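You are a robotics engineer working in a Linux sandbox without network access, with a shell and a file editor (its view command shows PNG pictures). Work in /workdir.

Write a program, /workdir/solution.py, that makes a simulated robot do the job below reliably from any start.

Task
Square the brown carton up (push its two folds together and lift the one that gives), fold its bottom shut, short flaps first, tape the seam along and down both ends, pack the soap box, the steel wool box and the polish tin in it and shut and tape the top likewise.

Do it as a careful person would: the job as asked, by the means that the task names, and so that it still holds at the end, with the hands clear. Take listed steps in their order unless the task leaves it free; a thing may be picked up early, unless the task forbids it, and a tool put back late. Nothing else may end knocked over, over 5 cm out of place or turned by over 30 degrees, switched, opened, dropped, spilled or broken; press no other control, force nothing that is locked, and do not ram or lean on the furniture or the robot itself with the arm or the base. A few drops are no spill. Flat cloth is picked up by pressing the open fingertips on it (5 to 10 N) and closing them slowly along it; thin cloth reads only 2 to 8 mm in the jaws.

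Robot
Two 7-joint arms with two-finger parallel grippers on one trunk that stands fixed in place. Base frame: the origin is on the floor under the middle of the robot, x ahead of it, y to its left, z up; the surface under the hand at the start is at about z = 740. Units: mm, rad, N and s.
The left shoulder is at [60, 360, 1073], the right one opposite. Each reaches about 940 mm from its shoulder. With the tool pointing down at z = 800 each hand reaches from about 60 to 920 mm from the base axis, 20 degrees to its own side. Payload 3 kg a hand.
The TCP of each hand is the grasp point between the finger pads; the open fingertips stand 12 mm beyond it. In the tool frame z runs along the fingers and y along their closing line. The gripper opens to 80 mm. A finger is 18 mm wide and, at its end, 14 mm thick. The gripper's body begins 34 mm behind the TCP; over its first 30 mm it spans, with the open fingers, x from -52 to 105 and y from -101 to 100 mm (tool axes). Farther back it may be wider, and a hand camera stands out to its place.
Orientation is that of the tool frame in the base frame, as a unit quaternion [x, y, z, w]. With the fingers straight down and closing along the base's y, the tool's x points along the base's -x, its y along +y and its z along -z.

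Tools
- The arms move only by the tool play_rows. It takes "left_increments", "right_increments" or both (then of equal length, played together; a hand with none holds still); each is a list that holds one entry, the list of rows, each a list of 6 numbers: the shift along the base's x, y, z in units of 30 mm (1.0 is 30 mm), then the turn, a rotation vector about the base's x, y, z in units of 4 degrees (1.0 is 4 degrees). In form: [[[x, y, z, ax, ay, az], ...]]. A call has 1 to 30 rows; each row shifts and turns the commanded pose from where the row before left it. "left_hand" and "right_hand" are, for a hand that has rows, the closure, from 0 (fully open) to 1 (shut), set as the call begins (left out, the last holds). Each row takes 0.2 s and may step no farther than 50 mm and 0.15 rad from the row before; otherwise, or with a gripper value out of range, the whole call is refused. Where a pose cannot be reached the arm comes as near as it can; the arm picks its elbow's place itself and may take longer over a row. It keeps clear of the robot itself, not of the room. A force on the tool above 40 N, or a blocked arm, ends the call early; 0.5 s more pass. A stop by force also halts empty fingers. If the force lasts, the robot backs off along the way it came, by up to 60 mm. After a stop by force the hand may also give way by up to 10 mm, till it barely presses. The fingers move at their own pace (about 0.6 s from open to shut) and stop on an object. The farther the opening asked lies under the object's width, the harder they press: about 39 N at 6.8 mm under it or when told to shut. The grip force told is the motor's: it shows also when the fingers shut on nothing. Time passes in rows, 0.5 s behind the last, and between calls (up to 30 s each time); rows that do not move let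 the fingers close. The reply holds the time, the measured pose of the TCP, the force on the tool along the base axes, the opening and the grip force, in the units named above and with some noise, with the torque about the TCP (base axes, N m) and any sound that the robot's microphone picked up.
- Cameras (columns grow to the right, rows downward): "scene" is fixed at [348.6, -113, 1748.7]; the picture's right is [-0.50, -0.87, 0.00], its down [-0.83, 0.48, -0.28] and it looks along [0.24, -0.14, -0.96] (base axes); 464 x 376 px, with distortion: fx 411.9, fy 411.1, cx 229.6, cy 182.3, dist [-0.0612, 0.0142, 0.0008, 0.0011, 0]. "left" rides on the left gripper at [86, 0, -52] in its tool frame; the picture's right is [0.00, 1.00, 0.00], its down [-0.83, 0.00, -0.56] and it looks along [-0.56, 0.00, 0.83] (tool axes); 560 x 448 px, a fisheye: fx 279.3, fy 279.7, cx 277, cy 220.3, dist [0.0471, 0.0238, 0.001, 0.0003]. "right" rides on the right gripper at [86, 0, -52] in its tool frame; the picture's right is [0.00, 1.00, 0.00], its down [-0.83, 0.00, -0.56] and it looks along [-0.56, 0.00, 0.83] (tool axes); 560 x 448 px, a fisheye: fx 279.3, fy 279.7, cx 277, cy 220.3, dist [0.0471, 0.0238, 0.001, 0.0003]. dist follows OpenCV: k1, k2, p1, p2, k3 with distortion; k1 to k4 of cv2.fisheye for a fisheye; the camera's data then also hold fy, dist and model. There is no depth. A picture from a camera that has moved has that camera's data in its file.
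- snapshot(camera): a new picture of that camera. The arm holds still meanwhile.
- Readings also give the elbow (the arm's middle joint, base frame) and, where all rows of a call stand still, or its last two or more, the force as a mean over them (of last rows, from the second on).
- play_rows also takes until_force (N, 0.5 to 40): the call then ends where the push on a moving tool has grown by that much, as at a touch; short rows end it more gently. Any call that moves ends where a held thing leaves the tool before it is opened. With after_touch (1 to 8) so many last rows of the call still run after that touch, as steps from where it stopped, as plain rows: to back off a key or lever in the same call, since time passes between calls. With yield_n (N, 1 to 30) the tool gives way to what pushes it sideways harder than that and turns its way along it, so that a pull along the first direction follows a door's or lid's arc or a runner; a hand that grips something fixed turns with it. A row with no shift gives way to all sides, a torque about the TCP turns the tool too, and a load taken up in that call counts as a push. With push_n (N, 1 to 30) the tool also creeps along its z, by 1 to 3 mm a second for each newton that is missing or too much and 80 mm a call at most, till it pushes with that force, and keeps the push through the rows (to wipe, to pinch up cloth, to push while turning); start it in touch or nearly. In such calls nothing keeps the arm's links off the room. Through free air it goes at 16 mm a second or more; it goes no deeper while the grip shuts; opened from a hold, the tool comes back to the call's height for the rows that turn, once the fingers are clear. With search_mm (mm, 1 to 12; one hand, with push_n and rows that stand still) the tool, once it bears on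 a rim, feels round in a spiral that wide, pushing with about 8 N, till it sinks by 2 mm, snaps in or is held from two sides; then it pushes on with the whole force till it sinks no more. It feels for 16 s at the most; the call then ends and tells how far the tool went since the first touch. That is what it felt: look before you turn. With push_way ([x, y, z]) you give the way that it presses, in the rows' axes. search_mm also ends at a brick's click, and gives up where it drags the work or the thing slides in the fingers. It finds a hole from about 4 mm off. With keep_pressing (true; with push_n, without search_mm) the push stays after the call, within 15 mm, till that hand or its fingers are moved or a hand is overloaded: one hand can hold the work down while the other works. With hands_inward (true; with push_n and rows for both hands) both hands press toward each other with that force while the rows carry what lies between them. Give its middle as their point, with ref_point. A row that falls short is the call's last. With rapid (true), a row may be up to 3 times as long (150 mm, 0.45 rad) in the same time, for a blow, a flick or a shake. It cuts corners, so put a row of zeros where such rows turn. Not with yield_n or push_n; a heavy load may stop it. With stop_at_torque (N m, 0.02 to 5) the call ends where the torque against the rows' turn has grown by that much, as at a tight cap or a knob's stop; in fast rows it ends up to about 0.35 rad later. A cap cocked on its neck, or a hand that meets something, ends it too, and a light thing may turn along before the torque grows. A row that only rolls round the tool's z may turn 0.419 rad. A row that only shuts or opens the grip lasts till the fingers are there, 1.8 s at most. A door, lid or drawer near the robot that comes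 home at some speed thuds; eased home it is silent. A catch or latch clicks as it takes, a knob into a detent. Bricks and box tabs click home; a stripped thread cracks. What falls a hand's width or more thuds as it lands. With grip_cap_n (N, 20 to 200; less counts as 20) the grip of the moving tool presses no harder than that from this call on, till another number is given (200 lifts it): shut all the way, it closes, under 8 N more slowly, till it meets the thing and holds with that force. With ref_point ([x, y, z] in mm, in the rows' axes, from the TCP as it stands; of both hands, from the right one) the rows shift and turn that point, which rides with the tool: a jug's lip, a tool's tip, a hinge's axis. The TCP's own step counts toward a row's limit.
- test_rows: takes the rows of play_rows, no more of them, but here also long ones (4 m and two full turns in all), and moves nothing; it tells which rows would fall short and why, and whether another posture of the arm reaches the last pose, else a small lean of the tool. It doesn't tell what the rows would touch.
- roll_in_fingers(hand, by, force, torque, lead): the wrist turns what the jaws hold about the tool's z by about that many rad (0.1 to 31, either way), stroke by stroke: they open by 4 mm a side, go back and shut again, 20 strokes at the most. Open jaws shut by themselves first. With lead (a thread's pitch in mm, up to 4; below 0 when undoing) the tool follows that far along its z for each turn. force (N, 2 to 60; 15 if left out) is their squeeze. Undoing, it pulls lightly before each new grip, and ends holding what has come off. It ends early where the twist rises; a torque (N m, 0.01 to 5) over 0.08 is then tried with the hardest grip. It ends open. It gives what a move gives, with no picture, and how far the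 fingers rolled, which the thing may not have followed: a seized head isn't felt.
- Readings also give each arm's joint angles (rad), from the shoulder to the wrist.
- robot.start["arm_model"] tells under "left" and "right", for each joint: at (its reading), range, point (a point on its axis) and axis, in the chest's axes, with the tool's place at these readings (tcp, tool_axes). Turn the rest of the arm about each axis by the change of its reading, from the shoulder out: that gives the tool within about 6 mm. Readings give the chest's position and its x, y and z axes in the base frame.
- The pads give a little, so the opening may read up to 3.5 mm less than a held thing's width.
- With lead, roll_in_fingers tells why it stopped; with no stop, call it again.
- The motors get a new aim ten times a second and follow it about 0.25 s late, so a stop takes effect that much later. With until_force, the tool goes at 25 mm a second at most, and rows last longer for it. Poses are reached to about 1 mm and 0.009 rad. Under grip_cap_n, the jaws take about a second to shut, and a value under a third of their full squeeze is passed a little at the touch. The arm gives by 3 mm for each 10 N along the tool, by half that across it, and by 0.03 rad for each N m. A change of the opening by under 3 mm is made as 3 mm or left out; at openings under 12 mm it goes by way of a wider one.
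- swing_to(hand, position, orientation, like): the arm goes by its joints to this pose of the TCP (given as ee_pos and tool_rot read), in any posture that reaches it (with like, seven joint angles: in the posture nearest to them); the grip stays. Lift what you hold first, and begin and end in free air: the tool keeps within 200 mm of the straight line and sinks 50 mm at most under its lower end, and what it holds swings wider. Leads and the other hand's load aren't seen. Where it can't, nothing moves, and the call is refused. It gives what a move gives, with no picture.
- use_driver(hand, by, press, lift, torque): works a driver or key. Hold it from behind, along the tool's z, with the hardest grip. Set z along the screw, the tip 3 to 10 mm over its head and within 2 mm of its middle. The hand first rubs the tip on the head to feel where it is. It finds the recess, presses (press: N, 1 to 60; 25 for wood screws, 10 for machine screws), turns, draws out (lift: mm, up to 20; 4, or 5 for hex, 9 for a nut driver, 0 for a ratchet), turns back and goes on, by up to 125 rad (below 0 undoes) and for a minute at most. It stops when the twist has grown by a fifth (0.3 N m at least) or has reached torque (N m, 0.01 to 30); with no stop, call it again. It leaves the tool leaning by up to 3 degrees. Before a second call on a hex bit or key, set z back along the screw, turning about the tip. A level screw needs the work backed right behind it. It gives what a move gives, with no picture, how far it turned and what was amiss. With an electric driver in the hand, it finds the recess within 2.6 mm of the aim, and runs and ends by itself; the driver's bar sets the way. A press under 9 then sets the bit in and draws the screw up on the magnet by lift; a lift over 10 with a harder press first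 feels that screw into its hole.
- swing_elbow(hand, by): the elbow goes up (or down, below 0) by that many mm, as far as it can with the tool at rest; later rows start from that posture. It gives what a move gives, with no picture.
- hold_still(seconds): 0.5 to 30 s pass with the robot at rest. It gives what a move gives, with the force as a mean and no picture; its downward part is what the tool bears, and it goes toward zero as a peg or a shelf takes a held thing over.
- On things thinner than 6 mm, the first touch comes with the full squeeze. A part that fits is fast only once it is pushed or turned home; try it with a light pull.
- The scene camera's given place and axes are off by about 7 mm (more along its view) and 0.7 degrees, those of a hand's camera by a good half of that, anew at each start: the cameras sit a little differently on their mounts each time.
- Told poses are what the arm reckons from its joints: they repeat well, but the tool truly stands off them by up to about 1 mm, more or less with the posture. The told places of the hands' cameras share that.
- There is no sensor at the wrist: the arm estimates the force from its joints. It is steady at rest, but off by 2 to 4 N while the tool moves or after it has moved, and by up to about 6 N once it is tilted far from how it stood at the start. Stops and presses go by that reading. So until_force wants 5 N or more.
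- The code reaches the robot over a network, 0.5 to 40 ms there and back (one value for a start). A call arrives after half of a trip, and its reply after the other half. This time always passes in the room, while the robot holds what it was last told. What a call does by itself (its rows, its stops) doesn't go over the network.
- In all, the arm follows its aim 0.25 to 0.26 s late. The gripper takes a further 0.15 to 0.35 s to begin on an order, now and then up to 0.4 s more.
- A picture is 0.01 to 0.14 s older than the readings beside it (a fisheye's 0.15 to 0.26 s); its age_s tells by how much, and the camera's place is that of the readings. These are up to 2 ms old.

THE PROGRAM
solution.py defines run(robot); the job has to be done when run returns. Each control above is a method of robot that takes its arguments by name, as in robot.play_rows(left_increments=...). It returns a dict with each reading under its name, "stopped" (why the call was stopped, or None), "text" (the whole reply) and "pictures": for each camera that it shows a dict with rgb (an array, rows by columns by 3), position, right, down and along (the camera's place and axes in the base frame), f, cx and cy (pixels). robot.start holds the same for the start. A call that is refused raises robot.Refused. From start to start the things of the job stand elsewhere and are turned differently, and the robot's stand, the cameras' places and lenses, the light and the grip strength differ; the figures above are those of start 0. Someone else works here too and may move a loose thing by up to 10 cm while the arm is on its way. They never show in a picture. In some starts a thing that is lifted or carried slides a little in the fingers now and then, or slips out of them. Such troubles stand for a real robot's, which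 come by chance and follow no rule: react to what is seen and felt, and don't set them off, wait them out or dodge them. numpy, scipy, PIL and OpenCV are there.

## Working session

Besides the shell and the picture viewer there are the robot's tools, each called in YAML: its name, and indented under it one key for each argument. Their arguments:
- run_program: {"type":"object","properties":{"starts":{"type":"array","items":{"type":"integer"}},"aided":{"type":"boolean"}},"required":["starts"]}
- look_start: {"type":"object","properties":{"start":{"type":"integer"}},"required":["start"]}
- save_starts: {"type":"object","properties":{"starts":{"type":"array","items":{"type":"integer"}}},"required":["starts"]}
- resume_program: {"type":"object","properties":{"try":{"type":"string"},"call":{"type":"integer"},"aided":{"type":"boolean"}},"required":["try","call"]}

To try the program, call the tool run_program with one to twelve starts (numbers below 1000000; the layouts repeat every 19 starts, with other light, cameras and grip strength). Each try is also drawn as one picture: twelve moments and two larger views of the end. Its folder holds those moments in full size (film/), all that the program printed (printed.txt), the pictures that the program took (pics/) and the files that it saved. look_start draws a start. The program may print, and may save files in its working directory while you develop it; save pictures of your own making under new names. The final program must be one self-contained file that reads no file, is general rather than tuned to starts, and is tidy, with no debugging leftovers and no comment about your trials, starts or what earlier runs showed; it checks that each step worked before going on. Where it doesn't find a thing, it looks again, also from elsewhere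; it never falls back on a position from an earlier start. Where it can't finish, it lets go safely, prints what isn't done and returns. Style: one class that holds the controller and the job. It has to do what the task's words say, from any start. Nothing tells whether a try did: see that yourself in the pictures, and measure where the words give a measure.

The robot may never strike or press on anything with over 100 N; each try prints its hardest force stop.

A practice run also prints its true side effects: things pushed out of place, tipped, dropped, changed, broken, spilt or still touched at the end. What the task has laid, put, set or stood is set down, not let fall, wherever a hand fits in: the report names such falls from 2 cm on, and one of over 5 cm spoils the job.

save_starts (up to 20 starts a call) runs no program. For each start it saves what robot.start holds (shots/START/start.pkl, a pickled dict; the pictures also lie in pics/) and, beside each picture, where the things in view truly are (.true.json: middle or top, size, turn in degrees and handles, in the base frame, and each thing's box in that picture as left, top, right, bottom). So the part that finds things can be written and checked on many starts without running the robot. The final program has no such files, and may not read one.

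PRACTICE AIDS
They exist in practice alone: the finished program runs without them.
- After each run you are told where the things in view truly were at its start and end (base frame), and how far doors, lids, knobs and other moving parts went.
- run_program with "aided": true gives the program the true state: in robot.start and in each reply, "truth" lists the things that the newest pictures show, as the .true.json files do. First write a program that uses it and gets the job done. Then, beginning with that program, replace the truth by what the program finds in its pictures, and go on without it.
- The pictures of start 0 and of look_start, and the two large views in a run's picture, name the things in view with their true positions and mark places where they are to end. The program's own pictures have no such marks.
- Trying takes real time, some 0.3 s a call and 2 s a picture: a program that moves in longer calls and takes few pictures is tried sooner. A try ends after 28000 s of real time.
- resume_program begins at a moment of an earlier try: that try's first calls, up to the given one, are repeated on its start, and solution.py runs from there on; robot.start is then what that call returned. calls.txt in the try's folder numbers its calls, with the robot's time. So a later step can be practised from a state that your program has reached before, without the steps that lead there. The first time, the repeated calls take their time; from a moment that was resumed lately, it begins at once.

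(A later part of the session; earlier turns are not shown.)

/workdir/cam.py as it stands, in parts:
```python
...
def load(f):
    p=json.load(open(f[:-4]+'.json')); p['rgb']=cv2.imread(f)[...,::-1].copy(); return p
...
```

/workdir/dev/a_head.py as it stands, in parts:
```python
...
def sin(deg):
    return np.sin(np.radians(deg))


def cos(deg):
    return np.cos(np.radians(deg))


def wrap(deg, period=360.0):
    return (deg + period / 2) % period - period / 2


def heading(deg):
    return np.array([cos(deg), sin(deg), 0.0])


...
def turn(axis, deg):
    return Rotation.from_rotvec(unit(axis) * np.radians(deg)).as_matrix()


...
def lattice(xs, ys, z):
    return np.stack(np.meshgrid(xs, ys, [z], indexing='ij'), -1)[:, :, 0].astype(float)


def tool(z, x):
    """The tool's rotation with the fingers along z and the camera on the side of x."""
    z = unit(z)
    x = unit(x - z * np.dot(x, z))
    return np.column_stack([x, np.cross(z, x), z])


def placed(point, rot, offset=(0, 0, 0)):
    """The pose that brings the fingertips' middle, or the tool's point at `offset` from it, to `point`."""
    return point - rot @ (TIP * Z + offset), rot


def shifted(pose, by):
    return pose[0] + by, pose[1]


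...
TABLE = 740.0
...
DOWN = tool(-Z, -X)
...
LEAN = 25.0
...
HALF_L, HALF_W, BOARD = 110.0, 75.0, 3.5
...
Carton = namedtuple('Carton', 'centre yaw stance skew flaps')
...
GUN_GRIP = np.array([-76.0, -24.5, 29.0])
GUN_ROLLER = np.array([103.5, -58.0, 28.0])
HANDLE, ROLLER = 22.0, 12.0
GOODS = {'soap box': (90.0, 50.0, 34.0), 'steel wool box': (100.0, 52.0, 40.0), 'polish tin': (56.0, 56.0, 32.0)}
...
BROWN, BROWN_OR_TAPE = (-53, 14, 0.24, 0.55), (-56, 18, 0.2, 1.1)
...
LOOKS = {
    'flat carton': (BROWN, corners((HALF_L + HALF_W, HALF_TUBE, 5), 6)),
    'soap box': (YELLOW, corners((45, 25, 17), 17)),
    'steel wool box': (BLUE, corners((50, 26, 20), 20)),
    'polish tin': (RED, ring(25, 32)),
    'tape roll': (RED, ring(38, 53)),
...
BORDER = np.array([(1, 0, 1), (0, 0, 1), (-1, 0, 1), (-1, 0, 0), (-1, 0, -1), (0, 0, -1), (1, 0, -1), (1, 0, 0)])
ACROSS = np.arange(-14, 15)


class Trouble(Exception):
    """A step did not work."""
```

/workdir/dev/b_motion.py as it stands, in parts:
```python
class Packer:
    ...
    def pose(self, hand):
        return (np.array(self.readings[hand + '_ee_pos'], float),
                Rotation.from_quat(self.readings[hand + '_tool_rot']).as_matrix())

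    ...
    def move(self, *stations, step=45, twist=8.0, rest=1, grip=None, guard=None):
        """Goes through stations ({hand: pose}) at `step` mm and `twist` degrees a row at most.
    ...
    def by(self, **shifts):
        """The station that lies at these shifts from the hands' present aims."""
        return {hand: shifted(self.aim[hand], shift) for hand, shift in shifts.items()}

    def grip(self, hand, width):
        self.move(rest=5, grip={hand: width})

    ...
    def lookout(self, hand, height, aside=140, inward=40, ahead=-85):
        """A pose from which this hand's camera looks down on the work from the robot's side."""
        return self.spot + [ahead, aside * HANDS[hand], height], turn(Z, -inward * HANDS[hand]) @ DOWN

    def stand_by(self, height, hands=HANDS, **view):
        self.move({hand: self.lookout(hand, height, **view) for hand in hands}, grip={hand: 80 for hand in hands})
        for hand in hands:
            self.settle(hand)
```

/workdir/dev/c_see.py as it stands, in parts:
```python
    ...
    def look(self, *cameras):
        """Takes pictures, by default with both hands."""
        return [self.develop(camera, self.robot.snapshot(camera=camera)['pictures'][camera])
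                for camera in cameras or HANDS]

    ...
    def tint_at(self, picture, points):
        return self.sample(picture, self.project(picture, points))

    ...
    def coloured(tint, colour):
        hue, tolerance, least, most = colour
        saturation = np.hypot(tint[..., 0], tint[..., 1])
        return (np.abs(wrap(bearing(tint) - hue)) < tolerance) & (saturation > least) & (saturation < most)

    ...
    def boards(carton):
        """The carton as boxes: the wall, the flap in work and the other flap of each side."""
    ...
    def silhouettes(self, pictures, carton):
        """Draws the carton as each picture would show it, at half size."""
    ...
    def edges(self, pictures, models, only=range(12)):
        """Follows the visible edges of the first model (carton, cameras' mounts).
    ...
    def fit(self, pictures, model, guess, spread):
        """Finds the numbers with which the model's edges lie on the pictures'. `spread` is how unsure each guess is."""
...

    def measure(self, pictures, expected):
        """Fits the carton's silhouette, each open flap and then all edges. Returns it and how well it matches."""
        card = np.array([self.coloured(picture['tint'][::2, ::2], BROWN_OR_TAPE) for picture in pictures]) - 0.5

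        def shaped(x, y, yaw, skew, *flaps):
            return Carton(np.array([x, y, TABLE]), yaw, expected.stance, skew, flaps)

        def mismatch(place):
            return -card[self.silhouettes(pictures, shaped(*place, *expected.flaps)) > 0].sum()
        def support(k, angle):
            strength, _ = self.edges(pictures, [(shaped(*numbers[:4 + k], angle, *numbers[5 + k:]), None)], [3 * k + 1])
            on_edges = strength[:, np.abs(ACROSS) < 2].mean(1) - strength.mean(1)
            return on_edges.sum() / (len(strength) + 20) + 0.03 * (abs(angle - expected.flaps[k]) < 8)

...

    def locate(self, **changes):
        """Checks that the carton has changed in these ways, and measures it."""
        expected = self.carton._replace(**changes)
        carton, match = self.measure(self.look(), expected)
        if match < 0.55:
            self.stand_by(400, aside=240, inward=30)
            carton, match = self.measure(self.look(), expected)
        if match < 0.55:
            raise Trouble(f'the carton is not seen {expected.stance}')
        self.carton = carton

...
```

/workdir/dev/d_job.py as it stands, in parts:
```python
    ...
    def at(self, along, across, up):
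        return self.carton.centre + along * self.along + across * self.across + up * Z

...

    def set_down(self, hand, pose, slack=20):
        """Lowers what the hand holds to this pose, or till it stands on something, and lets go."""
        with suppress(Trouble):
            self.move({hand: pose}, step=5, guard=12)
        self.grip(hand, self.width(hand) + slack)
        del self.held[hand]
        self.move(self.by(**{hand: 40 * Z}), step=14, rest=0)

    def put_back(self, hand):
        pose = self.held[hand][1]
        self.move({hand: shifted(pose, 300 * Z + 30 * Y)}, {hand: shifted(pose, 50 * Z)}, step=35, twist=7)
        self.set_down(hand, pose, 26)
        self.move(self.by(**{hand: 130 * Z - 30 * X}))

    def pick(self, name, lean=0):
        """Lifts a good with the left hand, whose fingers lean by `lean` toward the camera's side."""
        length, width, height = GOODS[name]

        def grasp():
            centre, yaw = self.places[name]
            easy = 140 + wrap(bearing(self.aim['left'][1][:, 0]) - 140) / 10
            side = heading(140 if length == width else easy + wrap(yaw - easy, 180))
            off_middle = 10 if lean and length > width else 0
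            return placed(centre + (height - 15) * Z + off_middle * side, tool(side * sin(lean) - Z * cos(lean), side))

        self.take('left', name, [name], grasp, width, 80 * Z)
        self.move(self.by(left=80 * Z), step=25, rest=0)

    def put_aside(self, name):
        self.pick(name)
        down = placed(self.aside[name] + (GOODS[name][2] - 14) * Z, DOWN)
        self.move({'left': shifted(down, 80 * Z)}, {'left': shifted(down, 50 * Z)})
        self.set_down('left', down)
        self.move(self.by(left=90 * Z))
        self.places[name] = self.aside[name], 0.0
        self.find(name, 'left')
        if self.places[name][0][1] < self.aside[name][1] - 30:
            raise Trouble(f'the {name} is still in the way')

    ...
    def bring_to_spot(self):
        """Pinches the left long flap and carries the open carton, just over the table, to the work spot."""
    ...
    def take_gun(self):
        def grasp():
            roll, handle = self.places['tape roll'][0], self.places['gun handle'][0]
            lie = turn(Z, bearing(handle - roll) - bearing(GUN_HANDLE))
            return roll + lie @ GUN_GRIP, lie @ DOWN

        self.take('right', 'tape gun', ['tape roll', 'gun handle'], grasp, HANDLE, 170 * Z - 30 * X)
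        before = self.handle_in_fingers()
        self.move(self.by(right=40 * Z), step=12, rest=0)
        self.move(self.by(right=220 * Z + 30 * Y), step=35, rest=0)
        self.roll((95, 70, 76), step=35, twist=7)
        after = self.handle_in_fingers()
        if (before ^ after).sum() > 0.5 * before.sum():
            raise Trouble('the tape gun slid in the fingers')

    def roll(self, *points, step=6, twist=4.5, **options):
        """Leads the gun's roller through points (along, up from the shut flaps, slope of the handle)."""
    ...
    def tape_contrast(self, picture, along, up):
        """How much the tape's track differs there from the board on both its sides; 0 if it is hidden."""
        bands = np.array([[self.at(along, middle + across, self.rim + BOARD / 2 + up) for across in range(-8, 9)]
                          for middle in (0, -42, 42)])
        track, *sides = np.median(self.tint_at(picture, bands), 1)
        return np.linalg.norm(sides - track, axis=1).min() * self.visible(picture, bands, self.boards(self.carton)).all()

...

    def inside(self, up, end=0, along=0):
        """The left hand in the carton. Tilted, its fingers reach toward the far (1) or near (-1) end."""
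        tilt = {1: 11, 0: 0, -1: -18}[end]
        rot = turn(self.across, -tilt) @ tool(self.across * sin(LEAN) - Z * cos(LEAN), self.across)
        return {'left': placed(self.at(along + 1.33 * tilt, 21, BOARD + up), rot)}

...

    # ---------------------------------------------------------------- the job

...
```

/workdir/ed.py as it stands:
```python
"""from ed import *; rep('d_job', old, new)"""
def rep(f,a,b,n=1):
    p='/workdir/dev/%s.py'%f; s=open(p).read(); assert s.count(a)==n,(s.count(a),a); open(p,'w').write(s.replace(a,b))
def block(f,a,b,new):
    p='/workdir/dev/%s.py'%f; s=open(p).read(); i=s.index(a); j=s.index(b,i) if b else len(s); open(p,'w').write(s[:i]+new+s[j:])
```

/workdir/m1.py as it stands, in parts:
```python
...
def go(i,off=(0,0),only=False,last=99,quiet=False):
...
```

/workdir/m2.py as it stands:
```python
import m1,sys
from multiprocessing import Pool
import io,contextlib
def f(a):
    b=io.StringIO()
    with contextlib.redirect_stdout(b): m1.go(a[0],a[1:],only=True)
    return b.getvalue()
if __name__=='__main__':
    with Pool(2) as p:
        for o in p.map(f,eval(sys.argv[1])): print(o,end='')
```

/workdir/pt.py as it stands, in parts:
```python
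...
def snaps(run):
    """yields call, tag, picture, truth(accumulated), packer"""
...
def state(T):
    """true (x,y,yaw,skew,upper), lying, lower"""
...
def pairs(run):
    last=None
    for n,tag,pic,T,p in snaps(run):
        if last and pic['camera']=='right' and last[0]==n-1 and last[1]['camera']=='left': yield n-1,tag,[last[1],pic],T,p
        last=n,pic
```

```bash
cd /workdir; python3 - <<'E'
from ed import *
block('c_see',"    def measure(self, pictures, expected):","    def locate(self, **changes):",'''    def support(self, pictures, carton, only=range(12)):
        """How clearly the pictures show these boards' edges."""
        strength, _ = self.edges(pictures, [(carton, None)], only)
        return (strength[:, np.abs(ACROSS) < 2].mean(1) - strength.mean(1)).sum() / (len(strength) + 20)

    def measure(self, pictures, expected):
        """Fits the carton's silhouette, each open flap and then all edges. Returns it and how well it matches."""
        card = np.array([self.coloured(picture['tint'][::2, ::2], BROWN_OR_TAPE) for picture in pictures]) - 0.5
        loose = (2, 3, 0, 1) if expected.stance != 'lying' and min(expected.flaps) < 89 else ()

        def shaped(x, y, yaw, skew, *flaps):
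            return Carton(np.array([x, y, TABLE]), expected.yaw + wrap(yaw - expected.yaw, 180), expected.stance, skew, flaps)

        def mismatch(place):
            return -card[self.silhouettes(pictures, shaped(*place, *expected.flaps)) > 0].sum()

        def refined(place):
            numbers = np.r_[place, expected.flaps]
            for flaps in ((), loose, loose):
                for k in flaps:
                    numbers[4 + k] = max(range(-66, 106, 3), key=lambda angle: 0.03 * (abs(angle - expected.flaps[k]) < 8)
                                         + self.support(pictures, shaped(*numbers[:4 + k], angle, *numbers[5 + k:]), [3 * k + 1]))
                numbers = self.fit(pictures, lambda tried: (shaped(*tried), None), numbers, [6, 6, 3, 3] + [6 if flaps else 0.05] * 4)
            carton = shaped(*numbers)
            masks = self.silhouettes(pictures, carton)
            around = np.array([cv2.dilate(mask, np.ones((13, 13))) - mask for mask in masks])
            return carton, ((card * masks).sum() / (masks.sum() + 1) - (card * around).sum() / (around.sum() + 1)
                            + 2 * self.support(pictures, carton))

        simplex = np.vstack([np.zeros(4), np.diag([40, 40, 15, -8])]) + [*expected.centre[:2], expected.yaw, expected.skew]
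        searched = min((minimize(mismatch, simplex[0], method='Nelder-Mead',
                                 options={'initial_simplex': simplex + [0, 0, twist, 0], 'xatol': 0.7, 'fatol': 20})
                        for twist in (0, -45, 35)), key=lambda result: result.fun)
        return max(refined(simplex[0]), refined(searched.x), key=lambda found: found[1])

''')
E
cat > t14.py <<'E'
"""measure over recorded pairs; t14.py MODE runs..."""
from pt import *
from multiprocessing import Pool
cv2.setNumThreads(1)
def job(run):
    S=pickle.load(open('runs/%s/states.pkl'%run,'rb')); mounts=S[max(S)][1]['mounts']; o=[]; rng=np.random.default_rng(1); seen=set()
    for n,tag,pics,T,p in pairs(run):
        if tag in('survey','slide_flat') or abs(T['brown carton left wall']['centre'][2]-T['brown carton right wall']['centre'][2])>100: continue
        s,lying,lower=state(T); key=tuple(np.round(np.array(s)/[6,6,9,9,9,9,9,9]))
        if key in seen: continue
        seen.add(key); p.mounts=mounts
        if lying: s[:2]=np.mean([T[k]['centre'][:2] for k in('brown carton','brown carton back wall')],0)
        d=heading(rng.uniform(0,360))[:2]*{'n':10,'f':80,'w':3}[sys.argv[1]]; dy=rng.choice([-1,1])*{'n':2,'f':20,'w':1}[sys.argv[1]]
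        fl=s[4:] if sys.argv[1]!='w' or lying else (s[4],s[5],0 if s[6]>30 or s[6]<-20 else 55,0 if s[6]>30 or s[6]<-20 else 55)
        t=time.time(); k,m=p.measure(pics,Carton(np.r_[s[:2]+d,740],s[2]+dy,'lying' if lying else 'upright' if lower else 'bottom up',0,fl))
        e=np.linalg.norm(k.centre[:2]-s[:2]); ey=abs(wrap(k.yaw-s[2],180)); ef=np.abs(np.array(k.flaps)-s[4:]).max(); su=p.support(pics,k)
        o.append('%.0f+%.0f'%(100*(m-2*su),200*su)+('' if e<2.5 and ey<1.5 and ef<3.5 else '<@%d %.0f,%.0f,%.0f>'%(n,e,ey,ef)))
    return run+' '+' '.join(o)+' t%.1f'%(time.time()-t)
if __name__=='__main__':
    with Pool(2) as P:
        for l in P.map(job,[r[5:] for a in sys.argv[2:] for r in sorted(glob.glob('runs/%s*'%a))]): print(l)
E
export OMP_NUM_THREADS=1 OPENBLAS_NUM_THREADS=1; for m in n w f; do python3 t14.py $m 037; done
```

```text
037_start22 90+92 86+84 87+89 90+92 87+78 t0.7
037_start26 84+97 79+81 76+77 77+86 84+79 80+76 69+81 74+81 66+75 t3.1
037_start30 86+97 82+84 82+81 80+89 87+82 86+79 75+85 74+87 74+78 t2.9
037_start37 90+89 82+81 83+87 86+87 89+74 t2.9
037_start22 90+92 86+84 87+89 90+92 87+67<@168 1,0,43> t3.0
037_start26 84+97 79+81 76+77 77+86 83+67<@169 1,0,42> 80+76 69+81 74+81 66+75 t3.0
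037_start30 86+97 82+84 82+81 80+89 86+73<@168 1,0,21> 86+79 75+85 74+87 74+78 t3.1
037_start37 90+89 82+81 83+86 86+87 89+74 t3.1
037_start22 90+92 86+84 87+89 90+92 87+78 t0.6
037_start26 84+97 79+81 76+77 77+86 84+79 80+76 63+38<@210 37,0,19> 74+81 66+75 t3.1
037_start30 86+97 82+84 82+81 80+89 87+82 86+79 75+85 74+87 74+78 t3.1
037_start37 90+89 82+81 83+86 86+87 89+74 t3.2
```

```bash
cd /workdir && python3 - <<'E'
from ed import *
block('c_see',"        searched = min((minimize(","    def locate(self, **changes):",'''        found = refined(simplex[0])
        for twist in (0, -45, 35):
            if found[1] < CLEAR_MATCH:
                search = minimize(mismatch, simplex[0], method='Nelder-Mead',
                                  options={'initial_simplex': simplex + [0, 0, twist, 0], 'xatol': 0.7, 'fatol': 20})
                found = max(found, refined(search.x), key=lambda fitted: fitted[1])
        return found

''')
rep('c_see',"match < 0.55","match < FAIR_MATCH",2)
rep('a_head',"ACROSS = np.arange(-14, 15)\n","ACROSS = np.arange(-14, 15)\nFAIR_MATCH, CLEAR_MATCH = 1.2, 1.45\n")
rep('d_job',"self.boards(self.carton)).all()","self.boards(self.carton._replace(skew=0))).all()")
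block('d_job',"    def put_back(self, hand):","    def pick(",'''    def way_up(self, hand):
        """The stations by which the held thing is lifted. The gun is nose-heavy, so it is tipped on its nose first."""
        name, (position, rot) = self.held[hand]
        nose, tip = position + rot @ DOWN.T @ (GUN_NOSE - GUN_GRIP), 30 * (name == 'tape gun')
        poses = [(nose + tipped @ (position - nose), tipped @ rot) for tipped in (turn(rot[:, 1], tip * k / 4) for k in range(5))]
        return [{hand: pose} for pose in [*poses, shifted(poses[-1], 50 * Z), shifted(poses[-1], 200 * Z + 30 * Y - 3 * tip * X)]]

    def put_back(self, hand):
        *low, over, high = self.way_up(hand)
        self.move(high, over, step=25, twist=6)
        self.set_down(hand, *low[::-1], slack=26)
        self.move(self.by(**{hand: 130 * Z - 30 * X}))

''')
block('d_job',"    def set_down(","        self.grip(hand, self.width(hand) + slack)",'''    def set_down(self, hand, *stations, slack=20):
        """Lowers what the hand holds through these stations, or till it stands on something, and lets go."""
        with suppress(Trouble):
            self.move(*stations, step=5, guard=12)
''')
rep('d_job',"self.set_down('left', down)","self.set_down('left', {'left': down})")
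rep('a_head',"GUN_ROLLER = ","GUN_NOSE = np.array([114.0, -24.5, 0.0])\nGUN_ROLLER = ")
rep('d_job',"""        self.move(self.by(right=40 * Z), step=12, rest=0)
        self.move(self.by(right=220 * Z + 30 * Y), step=35, rest=0)
        self.roll((95, 70, 76), step=35, twist=7)
""","""        *low, high = self.way_up('right')
        self.move(*low, step=8, rest=0)
        self.move(high, step=18, rest=0)
        self.roll((95, 70, 76), step=25, twist=6)
""")
block('d_job',"    def inside(self","    # ---------------------------------------------------------------- the job",'''    def inside(self, up, end=0):
        """The left hand in the carton. Tilted, its fingers reach toward the far (1) or near (-1) end."""
        tilt = np.interp(end, [-1, 0, 1], [-18, 0, 11])
        rot = turn(self.across, -tilt) @ tool(self.across * sin(LEAN) - Z * cos(LEAN), self.across)
        return {'left': placed(self.at(1.33 * tilt, 21, BOARD + up), rot)}

    def look_inside(self, name):
        """How far along the carton a good lies in it, or None."""
        length, width, height = GOODS[name]
        self.move({**self.inside(225), 'right': self.lookout('right', 300, 330)}, step=30)
        cells = lattice(np.arange(-HALF_L, HALF_L), np.arange(-HALF_W, HALF_W), height + 2 * BOARD)
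        tint = self.tint_at(self.look('left')[0], self.carton.centre + cells @ turn(Z, self.carton.yaw).T)
        covered = cells[self.coloured(tint, LOOKS[name][0])]
        return np.median(covered[:, 0]) if len(covered) > length * width / 5 else None

    def pack(self, name, end):
        """Sets a good on the carton's floor: in the middle (end = 0), or slid to an end by opening the fingers."""
        self.bring_to_spot()
        if self.look_inside(name) is None:
            self.pick(name, LEAN)
            up = GOODS[name][2] - 12 + np.interp(end, [-1, 0, 1], [7, 0, 4.5])
            self.move(self.by(left=150 * Z), self.inside(225), self.inside(130))
            self.move(self.inside(up + 20, end), step=5, guard=15)
            self.set_down('left', self.inside(up, end), slack=18 if end else 12)
        if end:
            self.move(self.inside(65), self.inside(57, -end), grip={'left': 0}, step=10, twist=5)
            self.move(self.inside(24, -end), step=5, guard=15, rest=0)
            self.move(self.inside(22, end / 2), step=6, twist=4)
            self.grip('left', 35)
            self.grip('left', 76)
            self.move(self.inside(32), grip={'left': 55}, step=4)
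        self.move(self.inside(225), step=30, rest=0)
        self.stand_by(self.rim + 193)
        self.locate()
        along = self.look_inside(name)
        self.stand_by(self.rim + 193)
        if along is None or along * end < 68 * abs(end):
            raise Trouble(f'the {name} is not in its place in the carton')

''')
E
cat > t15.py <<'E'
from pt import *
for run in [r[5:] for a in sys.argv[1:] for r in sorted(glob.glob('runs/%s*'%a))]:
    S=pickle.load(open('runs/%s/states.pkl'%run,'rb')); mounts=S[max(S)][1]['mounts']; o=[]
    for n,tag,pic,T,p in snaps(run):
        if tag!='pack' or pic['camera']!='left': continue
        s,_,_=state(T); p.mounts=mounts; p.carton=Carton(np.r_[s[:2],740],s[2],'upright',0,s[4:])
        if np.linalg.norm(p.pose('left')[0]-p.inside(225)['left'][0])>30: continue
        for name,(l,w,h) in GOODS.items():
            cells = lattice(np.arange(-HALF_L, HALF_L), np.arange(-HALF_W, HALF_W), h + 2 * BOARD)
            c=cells[p.coloured(p.tint_at(pic,p.carton.centre+cells@turn(Z,s[2]).T),LOOKS[name][0])]; d=T[name]['centre']-p.carton.centre
            if len(c) or abs(d@p.across)<80: o.append('%s %.2f %.0f/%s'%(name[:2],len(c)/l/w,np.median(c[:,0]) if len(c) else 999,'%.0f'%(d@p.along) if abs(d@p.across)<80 else 'out'))
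    print(run,' | '.join(dict.fromkeys(o)))
E
python3 t15.py 037; python3 m2.py "[(18,0,0),(11,0,0),(6,0,0),(0,0,0)]" | grep -v put_aside
```

```text
037_start22 
037_start26 so 0.62 -59/-67 | so 0.76 -67/-67 | so 0.72 -78/-79 | so 0.86 -78/-79 | so 0.77 -77/-79 | st 0.67 23/26 | so 0.85 -81/-82 | st 0.65 78/78
037_start30 so 0.89 -69/-65 | so 0.80 -70/-65 | so 0.92 -77/-78 | st 0.70 30/27 | so 0.88 -82/-81 | st 0.67 82/79
037_start37 multiprocessing.pool.RemoteTraceback: 
"""
Traceback (most recent call last):
  File "/workdir/m2.py", line 6, in f
    with contextlib.redirect_stdout(b): m1.go(a[0],a[1:],only=True)
                                        ~~~~~^^^^^^^^^^^^^^^^^^^^^^
  File "/workdir/m1.py", line 31, in go
    r.tag='%d %s'%(k,f.__name__[:12]); f(*a)
                                       ~^^^^
  File "<string>", line 893, in seal
  File "/workdir/m1.py", line 24, in inspect_tape
    s.look=lambda *a:[0]; s.tint_at=lambda *a:np.array([[[1,0,0]],[[0,0,0]]]); Packer.inspect_tape(s)
                                                                               ~~~~~~~~~~~~~~~~~~~^^^
  File "<string>", line 883, in inspect_tape
  File "<string>", line 883, in <genexpr>
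  File "<string>", line 872, in tape_contrast
  File "<string>", line 264, in visible
  File "<string>", line 245, in eye
TypeError: 'int' object is not subscriptable
"""

The above exception was the direct cause of the following exception:

Traceback (most recent call last):
  File "/workdir/m2.py", line 10, in <module>
    for o in p.map(f,eval(sys.argv[1])): print(o,end='')
             ~~~~~^^^^^^^^^^^^^^^^^^^^^
TypeError: 'int' object is not subscriptable
```

```bash
cd /workdir && sed -i 's/shifted(poses\[-1\], 200 \* Z/shifted(poses[-1], 220 * Z/' dev/d_job.py && sed -i "s/s.tint_at=lambda \*a:np.array(\[\[\[1,0,0\]\],\[\[0,0,0\]\]\])/s.tape_contrast=lambda *a:1/" m1.py;  python3 m2.py "[(18,0,0),(11,0,0),(6,0,0),(0,0,0),(7,0,0)]" 2>&1 | grep -v "put_aside\|square" | tail -20
```

```text
== 18 [498.  10. 740.] (0, 0) t 704 calls 297
! 7 fold_short_f   t 176 L 0.64 j4 R 0.44 j4 err 0/0 arms   55 bar/bar     ymin -533 elbow z 159 lbar   dq 0.18l obs   1 leaf/lbar
! 8 seal           t 229 L 0.40 j4 R 0.11 j4 err 1/0 arms   29 block/roll  ymin -659 bar   z  -3 rroll  dq 0.53l obs  46 leaf/rroll
! 15 seal          t 584 L 0.28 j4 R 0.11 j4 err 0/0 arms   29 block/roll  ymin -659 bar   z  -3 rroll  dq 0.31l obs  25 leaf/rroll
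== 11 [579.  10. 740.] (0, 0) t 693 calls 297
== 6 [498.  10. 740.] (0, 0) t 694 calls 297
! 8 seal           t 223 L 0.40 j4 R 0.11 j4 err 1/0 arms   29 block/roll  ymin -542 elbow z  -3 rroll  dq 0.53l obs  19 wall/relbow
! 15 seal          t 576 L 0.28 j4 R 0.11 j4 err 0/0 arms   29 block/roll  ymin -533 elbow z  -3 rroll  dq 0.31l obs  28 wall/relbow
== 0 [498.  10. 740.] (0, 0) t 705 calls 299
! 8 seal           t 228 L 0.40 j4 R 0.11 j4 err 1/0 arms   29 block/roll  ymin -709 bar   z  -3 rroll  dq 0.53l obs  52 wall/rbar
! 15 seal          t 583 L 0.28 j4 R 0.11 j4 err 0/0 arms   29 block/roll  ymin -709 bar   z  -3 rroll  dq 0.31l obs  52 cloth/rroll
== 7 [529.  10. 740.] (0, 0) t 700 calls 297
```

```bash
cd /workdir && ./rs - 0 99
```

```text
(no output)
```

run_program:
  starts: [37,3,30,26]
  aided: true

```text
start 37: the program ran to its end; ended at 514 s after 260 calls; force stops 0; side effects: none; picture: runs/038_start37/film.png
truly, at the start (base frame, mm): brown carton middle [421.0, -222.0, 742.0], turned -76.0 degrees; soap box middle [525.0, 120.0, 757.0], turned -98.0 degrees; brown carton inside top [378.0, -232.0, 818.0], turned -76.0 degrees; steel wool box middle [493.0, -12.0, 760.0], turned -25.0 degrees; polish tin middle [338.0, 95.0, 756.0], turned 177.0 degrees; brown carton back wall middle [457.0, -367.0, 751.0], turned to 178.0 degrees (shut 90.0, open 0.0); brown carton back bottom flap middle [370.0, -388.0, 751.0], turned to 0.0 degrees (shut 90.0, open 0.0); brown carton back top flap middle [543.0, -346.0, 751.0], turned to 0.0 degrees (shut 90.0, open 0.0); brown carton left wall middle [413.0, -187.0, 748.0], turned to 2.0 degrees (shut 90.0, open 0.0); brown carton front bottom flap middle [335.0, -243.0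, 742.0], turned to 0.0 degrees (shut 90.0, open 0.0); brown carton front top flap middle [507.0, -201.0, 742.0], turned to 0.0 degrees (shut 90.0, open 0.0); brown carton left bottom flap middle [330.0, -208.0, 748.0], turned to 0.0 degrees (shut 90.0, open 0.0); brown carton left top flap middle [495.0, -167.0, 748.0], turned to 0.0 degrees (shut 90.0, open 0.0); red tape gun middle [524.0, -536.0, 769.0], turned 10.0 degrees
truly, at the end (base frame, mm): brown carton middle [496.0, 84.0, 866.0], turned -168.0 degrees; soap box middle [437.0, 354.0, 757.0], turned 0.0 degrees; brown carton inside top [513.0, 9.0, 911.0], turned -168.0 degrees; steel wool box middle [562.0, 353.0, 760.0], turned 0.0 degrees; polish tin middle [679.0, 366.0, 756.0], turned -143.0 degrees; brown carton right bottom flap middle [440.0, -7.0, 913.0], turned to 90.0 degrees (shut 90.0, open 0.0); brown carton front bottom flap middle [504.0, 47.0, 917.0], turned to 90.3 degrees (shut 90.0, open 0.0); brown carton back bottom flap middle [519.0, -29.0, 917.0], turned to 90.2 degrees (shut 90.0, open 0.0); brown carton right wall middle [403.0, -15.0, 866.0], turned to 89.4 degrees (shut 90.0, open 0.0); brown carton back wall middle [528.0, -66.0, 866.0], turned to 90.6 degrees (shut 90.0, open 0.0); brown carton left bottom flap middle [584.0, 25.0, 913.0], turned to 90.0 degrees (shut 90.0, open 0.0); brown carton front top flap middle [496.0, 84.0, 778.0], turned to 0.4 degrees (shut 90.0, open 0.0); brown carton right top flap middle [403.0, -15.0, 782.0], turned to -0.0 degrees (shut 90.0, open 0.0); brown carton back top flap middle [527.0, -66.0, 778.0], turned to 0.7 degrees (shut 90.0, open 0.0); carton leaflet middle [780.0, -136.0, 873.0], turned -85.0 degrees
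truly, parts that move: brown carton back wall turns from 90 (shut) to 0 (open) degrees: 178 at the start, 45 to 178 on the way, 90.6 at the end; brown carton back bottom flap turns from 90 (shut) to 0 (open) degrees: 0 at the start, 0 to 90.3 on the way, 90.2 at the end; brown carton back top flap turns from 90 (shut) to 0 (open) degrees: 0 at the start, 0 to 1.5 on the way, 0.7 at the end; brown carton left wall turns from 90 (shut) to 0 (open) degrees: 2 at the start, 2 to 135 on the way, 89.4 at the end; brown carton front bottom flap turns from 90 (shut) to 0 (open) degrees: 0 at the start, -1.9 to 90.3 on the way, 90.3 at the end; brown carton front top flap turns from 90 (shut) to 0 (open) degrees: 0 at the start, -0.3 to 0.5 on the way, 0.4 at the end; brown carton left bottom flap turns from 90 (shut) to 0 (open) degrees: 0 at the start, 0 to 142.1 on the way, 90 at the end; brown carton left top flap turns from 90 (shut) to 0 (open) degrees: 0 at the start, 0 to 0.3 on the way, 0.2 at the end

start 3: the program ran to its end; ended at 475 s after 247 calls; force stops 0; side effects: none; picture: runs/038_start3/film.png
truly, at the start (base frame, mm): brown carton middle [498.0, -136.0, 742.0], turned -90.0 degrees; soap box middle [595.0, 85.0, 757.0], turned -90.0 degrees; brown carton inside top [453.0, -136.0, 818.0], turned -90.0 degrees; steel wool box middle [312.0, 101.0, 760.0], turned 78.0 degrees; polish tin middle [562.0, 205.0, 756.0], turned 74.0 degrees; brown carton back top flap middle [586.0, -286.0, 751.0], turned to 0.0 degrees (shut 90.0, open 0.0); brown carton back wall middle [498.0, -286.0, 751.0], turned to 178.0 degrees (shut 90.0, open 0.0); carton leaflet middle [789.0, -180.0, 873.0], turned -90.0 degrees; brown carton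 front top flap middle [587.0, -136.0, 742.0], turned to 0.0 degrees (shut 90.0, open 0.0); brown carton back bottom flap middle [409.0, -286.0, 751.0], turned to 0.0 degrees (shut 90.0, open 0.0); brown carton left top flap middle [583.0, -101.0, 748.0], turned to 0.0 degrees (shut 90.0, open 0.0); brown carton left wall middle [498.0, -101.0, 748.0], turned to 2.0 degrees (shut 90.0, open 0.0); orange cloth middle [713.0, 280.0, 766.0], its own corners [[787.0, 243.0, 743.0], [704.0, 327.0, 743.0], [616.0, 335.0, 743.0], [712.0, 156.0, 743.0]], 28% lying open; brown carton front bottom flap middle [409.0, -136.0, 742.0], turned to 0.0 degrees (shut 90.0, open 0.0); brown carton left bottom flap middle [413.0, -101.0, 748.0], turned to 0.0 degrees (shut 90.0, open 0.0); red tape gun middle [524.0, -486.0, 769.0], turned 10.0 degrees
truly, at the end (base frame, mm): brown carton middle [480.0, 84.0, 792.0], turned 12.0 degrees; soap box middle [460.0, 243.0, 757.0], turned -28.0 degrees; brown carton inside top [496.0, 10.0, 748.0], turned 12.0 degrees; steel wool box middle [559.0, 382.0, 760.0], turned -179.0 degrees; polish tin middle [443.0, 474.0, 756.0], turned 116.0 degrees; brown carton front top flap middle [474.0, 109.0, 872.0], turned to -41.0 degrees (shut 90.0, open 0.0); brown carton left top flap middle [388.0, -15.0, 877.0], turned to 0.2 degrees (shut 90.0, open 0.0); brown carton back top flap middle [520.0, -90.0, 872.0], turned to -41.0 degrees (shut 90.0, open 0.0); brown carton right top flap middle [606.0, 34.0, 877.0], turned to 0.0 degrees (shut 90.0, open 0.0); brown carton left wall middle [388.0, -15.0, 792.0], turned to 89.4 degrees (shut 90.0, open 0.0); brown carton back wall middle [514.0, -65.0, 792.0], turned to 90.6 degrees (shut 90.0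, open 0.0); brown carton left bottom flap middle [425.0, -6.0, 746.0], turned to 89.9 degrees (shut 90.0, open 0.0); brown carton front bottom flap middle [488.0, 47.0, 742.0], turned to 90.2 degrees (shut 90.0, open 0.0); brown carton right wall middle [606.0, 34.0, 792.0], turned to 89.4 degrees (shut 90.0, open 0.0); brown carton back bottom flap middle [506.0, -28.0, 742.0], turned to 90.0 degrees (shut 90.0, open 0.0); brown carton right bottom flap middle [569.0, 25.0, 746.0], turned to 89.9 degrees (shut 90.0, open 0.0)
truly, parts that move: brown carton back top flap turns from 90 (shut) to 0 (open) degrees: 0 at the start, -73 to 1.3 on the way, -41 at the end; brown carton back wall turns from 90 (shut) to 0 (open) degrees: 178 at the start, 45 to 178 on the way, 90.6 at the end; brown carton front top flap turns from 90 (shut) to 0 (open) degrees: 0 at the start, -72.8 to 0.7 on the way, -41 at the end; brown carton back bottom flap turns from 90 (shut) to 0 (open) degrees: 0 at the start, 0 to 90.3 on the way, 90 at the end; brown carton left top flap turns from 90 (shut) to 0 (open) degrees: 0 at the start, 0 to 0.2 on the way, 0.2 at the end; brown carton left wall turns from 90 (shut) to 0 (open) degrees: 2 at the start, 2 to 135 on the way, 89.4 at the end; brown carton front bottom flap turns from 90 (shut) to 0 (open) degrees: 0 at the start, -1.9 to 90.3 on the way, 90.2 at the end; brown carton left bottom flap turns from 90 (shut) to 0 (open) degrees: 0 at the start, 0 to 143 on the way, 89.9 at the end

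start 30: the program ran to its end; ended at 557 s after 295 calls; force stops 1, the hardest at 40 N; side effects: none; picture: runs/038_start30/film.png
truly, at the start (base frame, mm): brown carton middle [660.0, -5.0, 742.0], turned -90.0 degrees; soap box middle [705.0, 173.0, 757.0], turned 142.0 degrees; brown carton inside top [615.0, -5.0, 818.0], turned -90.0 degrees; steel wool box middle [642.0, 293.0, 760.0], turned 139.0 degrees; polish tin middle [545.0, 182.0, 756.0], turned 101.0 degrees; brown carton back bottom flap middle [571.0, -155.0, 751.0], turned to 0.0 degrees (shut 90.0, open 0.0); brown carton back wall middle [660.0, -155.0, 751.0], turned to 178.0 degrees (shut 90.0, open 0.0); brown carton left bottom flap middle [575.0, 30.0, 748.0], turned to 0.0 degrees (shut 90.0, open 0.0); brown carton left wall middle [660.0, 30.0, 748.0], turned to 2.0 degrees (shut 90.0, open 0.0); brown carton front bottom flap middle [571.0, -5.0, 742.0], turned to 0.0 degrees (shut 90.0, open 0.0); brown carton back top flap middle [749.0, -155.0, 751.0], turned to 0.0 degrees (shut 90.0, open 0.0); brown carton left top flap middle [745.0, 30.0, 748.0], turned to 0.0 degrees (shut 90.0, open 0.0); brown carton front top flap middle [749.0, -5.0, 742.0], turned to 0.0 degrees (shut 90.0, open 0.0); red tape gun middle [724.0, -386.0, 769.0], turned 10.0 degrees
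truly, at the end (base frame, mm): brown carton middle [562.0, 83.0, 792.0], turned 12.0 degrees; soap box middle [501.0, 0.0, 764.0], turned 110.0 degrees; brown carton inside top [578.0, 8.0, 748.0], turned 12.0 degrees; steel wool box middle [606.0, 22.0, 767.0], turned 100.0 degrees; polish tin middle [555.0, 542.0, 756.0], turned 141.0 degrees; brown carton front top flap middle [557.0, 108.0, 872.0], turned to -40.7 degrees (shut 90.0, open 0.0); brown carton left top flap middle [468.0, -15.0, 877.0], turned to -1.5 degrees (shut 90.0, open 0.0); brown carton back top flap middle [599.0, -92.0, 872.0], turned to -40.7 degrees (shut 90.0, open 0.0); brown carton right top flap middle [688.0, 31.0, 877.0], turned to -0.1 degrees (shut 90.0, open 0.0); brown carton left wall middle [469.0, -15.0, 792.0], turned to 89.9 degrees (shut 90.0, open 0.0); brown carton back wall middle [594.0, -67.0, 792.0], turned to 90.1 degrees (shut 90.0, open 0.0); brown carton left bottom flap middle [506.0, -7.0, 746.0], turned to 89.8 degrees (shut 90.0, open 0.0); brown carton front bottom flap middle [570.0, 46.0, 742.0], turned to 90.1 degrees (shut 90.0, open 0.0); brown carton right wall middle [688.0, 30.0, 792.0], turned to 89.9 degrees (shut 90.0, open 0.0); brown carton back bottom flap middle [586.0, -30.0, 742.0], turned to 90.0 degrees (shut 90.0, open 0.0); brown carton right bottom flap middle [650.0, 23.0, 746.0], turned to 89.8 degrees (shut 90.0, open 0.0)
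truly, parts that move: brown carton back bottom flap turns from 90 (shut) to 0 (open) degrees: 0 at the start, 0 to 90.3 on the way, 90 at the end; brown carton back wall turns from 90 (shut) to 0 (open) degrees: 178 at the start, 45 to 178 on the way, 90.1 at the end; brown carton left bottom flap turns from 90 (shut) to 0 (open) degrees: 0 at the start, 0 to 144.4 on the way, 89.8 at the end; brown carton left wall turns from 90 (shut) to 0 (open) degrees: 2 at the start, 2 to 135 on the way, 89.9 at the end; brown carton front bottom flap turns from 90 (shut) to 0 (open) degrees: 0 at the start, -1.9 to 90.3 on the way, 90.1 at the end; brown carton back top flap turns from 90 (shut) to 0 (open) degrees: 0 at the start, -72.7 to 1.9 on the way, -40.7 at the end; brown carton left top flap turns from 90 (shut) to 0 (open) degrees: 0 at the start, -1.5 to 0 on the way, -1.5 at the end; brown carton front top flap turns from 90 (shut) to 0 (open) degrees: 0 at the start, -72.8 to 0.9 on the way, -40.7 at the end

start 26: the program ran to its end; ended at 567 s after 289 calls; force stops 0; side effects: none; picture: runs/038_start26/film.png
truly, at the start (base frame, mm): brown carton middle [596.0, -46.0, 742.0], turned -65.0 degrees; soap box middle [791.0, 126.0, 757.0], turned 63.0 degrees; brown carton inside top [556.0, -64.0, 818.0], turned -65.0 degrees; steel wool box middle [671.0, 261.0, 760.0], turned -85.0 degrees; polish tin middle [499.0, 141.0, 756.0], turned 133.0 degrees; brown carton back bottom flap middle [578.0, -219.0, 751.0], turned to 0.0 degrees (shut 90.0, open 0.0); brown carton back wall middle [659.0, -182.0, 751.0], turned to 178.0 degrees (shut 90.0, open 0.0); red tape gun middle [674.0, -386.0, 769.0], turned 10.0 degrees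; brown carton back top flap middle [740.0, -144.0, 751.0], turned to 0.0 degrees (shut 90.0, open 0.0); brown carton front bottom flap middle [516.0, -83.0, 742.0], turned to 0.0 degrees (shut 90.0, open 0.0); brown carton left bottom flap middle [504.0, -49.0, 748.0], turned to 0.0 degrees (shut 90.0, open 0.0); brown carton left wall middle [581.0, -14.0, 748.0], turned to 2.0 degrees (shut 90.0, open 0.0); brown carton front top flap middle [677.0, -8.0, 742.0], turned to 0.0 degrees (shut 90.0, open 0.0); brown carton left top flap middle [659.0, 22.0, 748.0], turned to 0.0 degrees (shut 90.0, open 0.0); orange cloth middle [863.0, 380.0, 766.0], its own corners [[937.0, 343.0, 743.0], [854.0, 427.0, 743.0], [766.0, 435.0, 743.0], [862.0, 256.0, 743.0]], 28% lying open
truly, at the end (base frame, mm): brown carton middle [509.0, 83.0, 792.0], turned 13.0 degrees; soap box middle [450.0, -3.0, 764.0], turned 111.0 degrees; brown carton inside top [527.0, 8.0, 748.0], turned 13.0 degrees; steel wool box middle [556.0, 21.0, 767.0], turned -77.0 degrees; polish tin middle [504.0, 545.0, 756.0], turned 172.0 degrees; brown carton front top flap middle [504.0, 107.0, 872.0], turned to -41.0 degrees (shut 90.0, open 0.0); brown carton left top flap middle [418.0, -18.0, 877.0], turned to -1.4 degrees (shut 90.0, open 0.0); brown carton back top flap middle [552.0, -91.0, 872.0], turned to -40.9 degrees (shut 90.0, open 0.0); brown carton right top flap middle [637.0, 34.0, 877.0], turned to 0.0 degrees (shut 90.0, open 0.0); brown carton left wall middle [419.0, -17.0, 792.0], turned to 89.1 degrees (shut 90.0, open 0.0); brown carton back wall middle [546.0, -67.0, 792.0], turned to 90.9 degrees (shut 90.0, open 0.0); brown carton left bottom flap middle [456.0, -8.0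, 746.0], turned to 89.8 degrees (shut 90.0, open 0.0); brown carton right wall middle [637.0, 33.0, 792.0], turned to 89.1 degrees (shut 90.0, open 0.0); brown carton front bottom flap middle [518.0, 45.0, 742.0], turned to 90.1 degrees (shut 90.0, open 0.0); brown carton back bottom flap middle [538.0, -29.0, 742.0], turned to 90.0 degrees (shut 90.0, open 0.0); brown carton right bottom flap middle [600.0, 24.0, 746.0], turned to 89.8 degrees (shut 90.0, open 0.0)
truly, parts that move: brown carton back bottom flap turns from 90 (shut) to 0 (open) degrees: 0 at the start, 0 to 90.3 on the way, 90 at the end; brown carton back wall turns from 90 (shut) to 0 (open) degrees: 178 at the start, 45 to 178 on the way, 90.9 at the end; brown carton back top flap turns from 90 (shut) to 0 (open) degrees: 0 at the start, -73.1 to 1.8 on the way, -40.9 at the end; brown carton front bottom flap turns from 90 (shut) to 0 (open) degrees: 0 at the start, -1.9 to 90.3 on the way, 90.1 at the end; brown carton left bottom flap turns from 90 (shut) to 0 (open) degrees: 0 at the start, 0 to 146.8 on the way, 89.8 at the end; brown carton left wall turns from 90 (shut) to 0 (open) degrees: 2 at the start, 2 to 135 on the way, 89.1 at the end; brown carton front top flap turns from 90 (shut) to 0 (open) degrees: 0 at the start, -73.2 to 0.5 on the way, -41 at the end; brown carton left top flap turns from 90 (shut) to 0 (open) degrees: 0 at the start, -1.5 to 0.1 on the way, -1.4 at the end
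```

```bash
cd /workdir; ./ll 038 'TROUBLE|FAILED|DONE|Error|contrast|inside.*[0-9]|leant|changed 0.[0-9]*[1-9]' 130
```

```text
## 26
TROUBLE stopped in row 14 (left hand): the force on the tool changed by as much as was asked; the commanded pose now lies on the r
 handle 36998 changed 0.101 end row 377
 contrast 12 12 72 70 66 66 47 44 67 71 61 65
 inside soap box -77
TROUBLE stopped in row 7 (left hand): the force on the tool changed by as much as was asked; the commanded pose now lies on the ro
 inside steel wool box 23
TROUBLE stopped in row 7 (left hand): the force on the tool changed by as much as was asked; the commanded pose now lies on the ro
FAILED stopped in row 7 (left hand): the force on the tool changed by as much as was asked; the commanded pose now lies on the row
## 3
 handle 41114 changed 0.126 end row 391
 contrast 15 11 71 69 66 66 8 35 68 71 68 65
TROUBLE stopped in row 9 (left hand): the held thing left the tool; the commanded pose is now the measured one
TROUBLE stopped in row 5 (left hand): the held thing left the tool; the commanded pose is now the measured one
FAILED stopped in row 5 (left hand): the held thing left the tool; the commanded pose is now the measured one
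## 30
TROUBLE stopped in row 4 (left hand): the held thing left the tool; the commanded pose is now the measured one
 handle 46007 changed 0.105 end row 397
 contrast 12 12 72 72 64 63 41 43 64 70 61 62
 inside soap box -77
TROUBLE stopped in row 7 (left hand): the force on the tool changed by as much as was asked; the commanded pose now lies on the ro
 inside steel wool box 30
TROUBLE stopped in row 7 (left hand): the force on the tool changed by as much as was asked; the commanded pose now lies on the ro
FAILED stopped in row 7 (left hand): the force on the tool changed by as much as was asked; the commanded pose now lies on the row
## 37
TROUBLE the steel wool box is not in the fingers
 handle 48620 changed 0.165 end row 404
 contrast 1
TROUBLE the tape has a gap
 handle 45472 changed 0.206 end row 374
 handle 48167 changed 0.189 end row 402
 contrast 13 14 66 68 68 62 2
TROUBLE the tape has a gap
FAILED the tape has a gap
```

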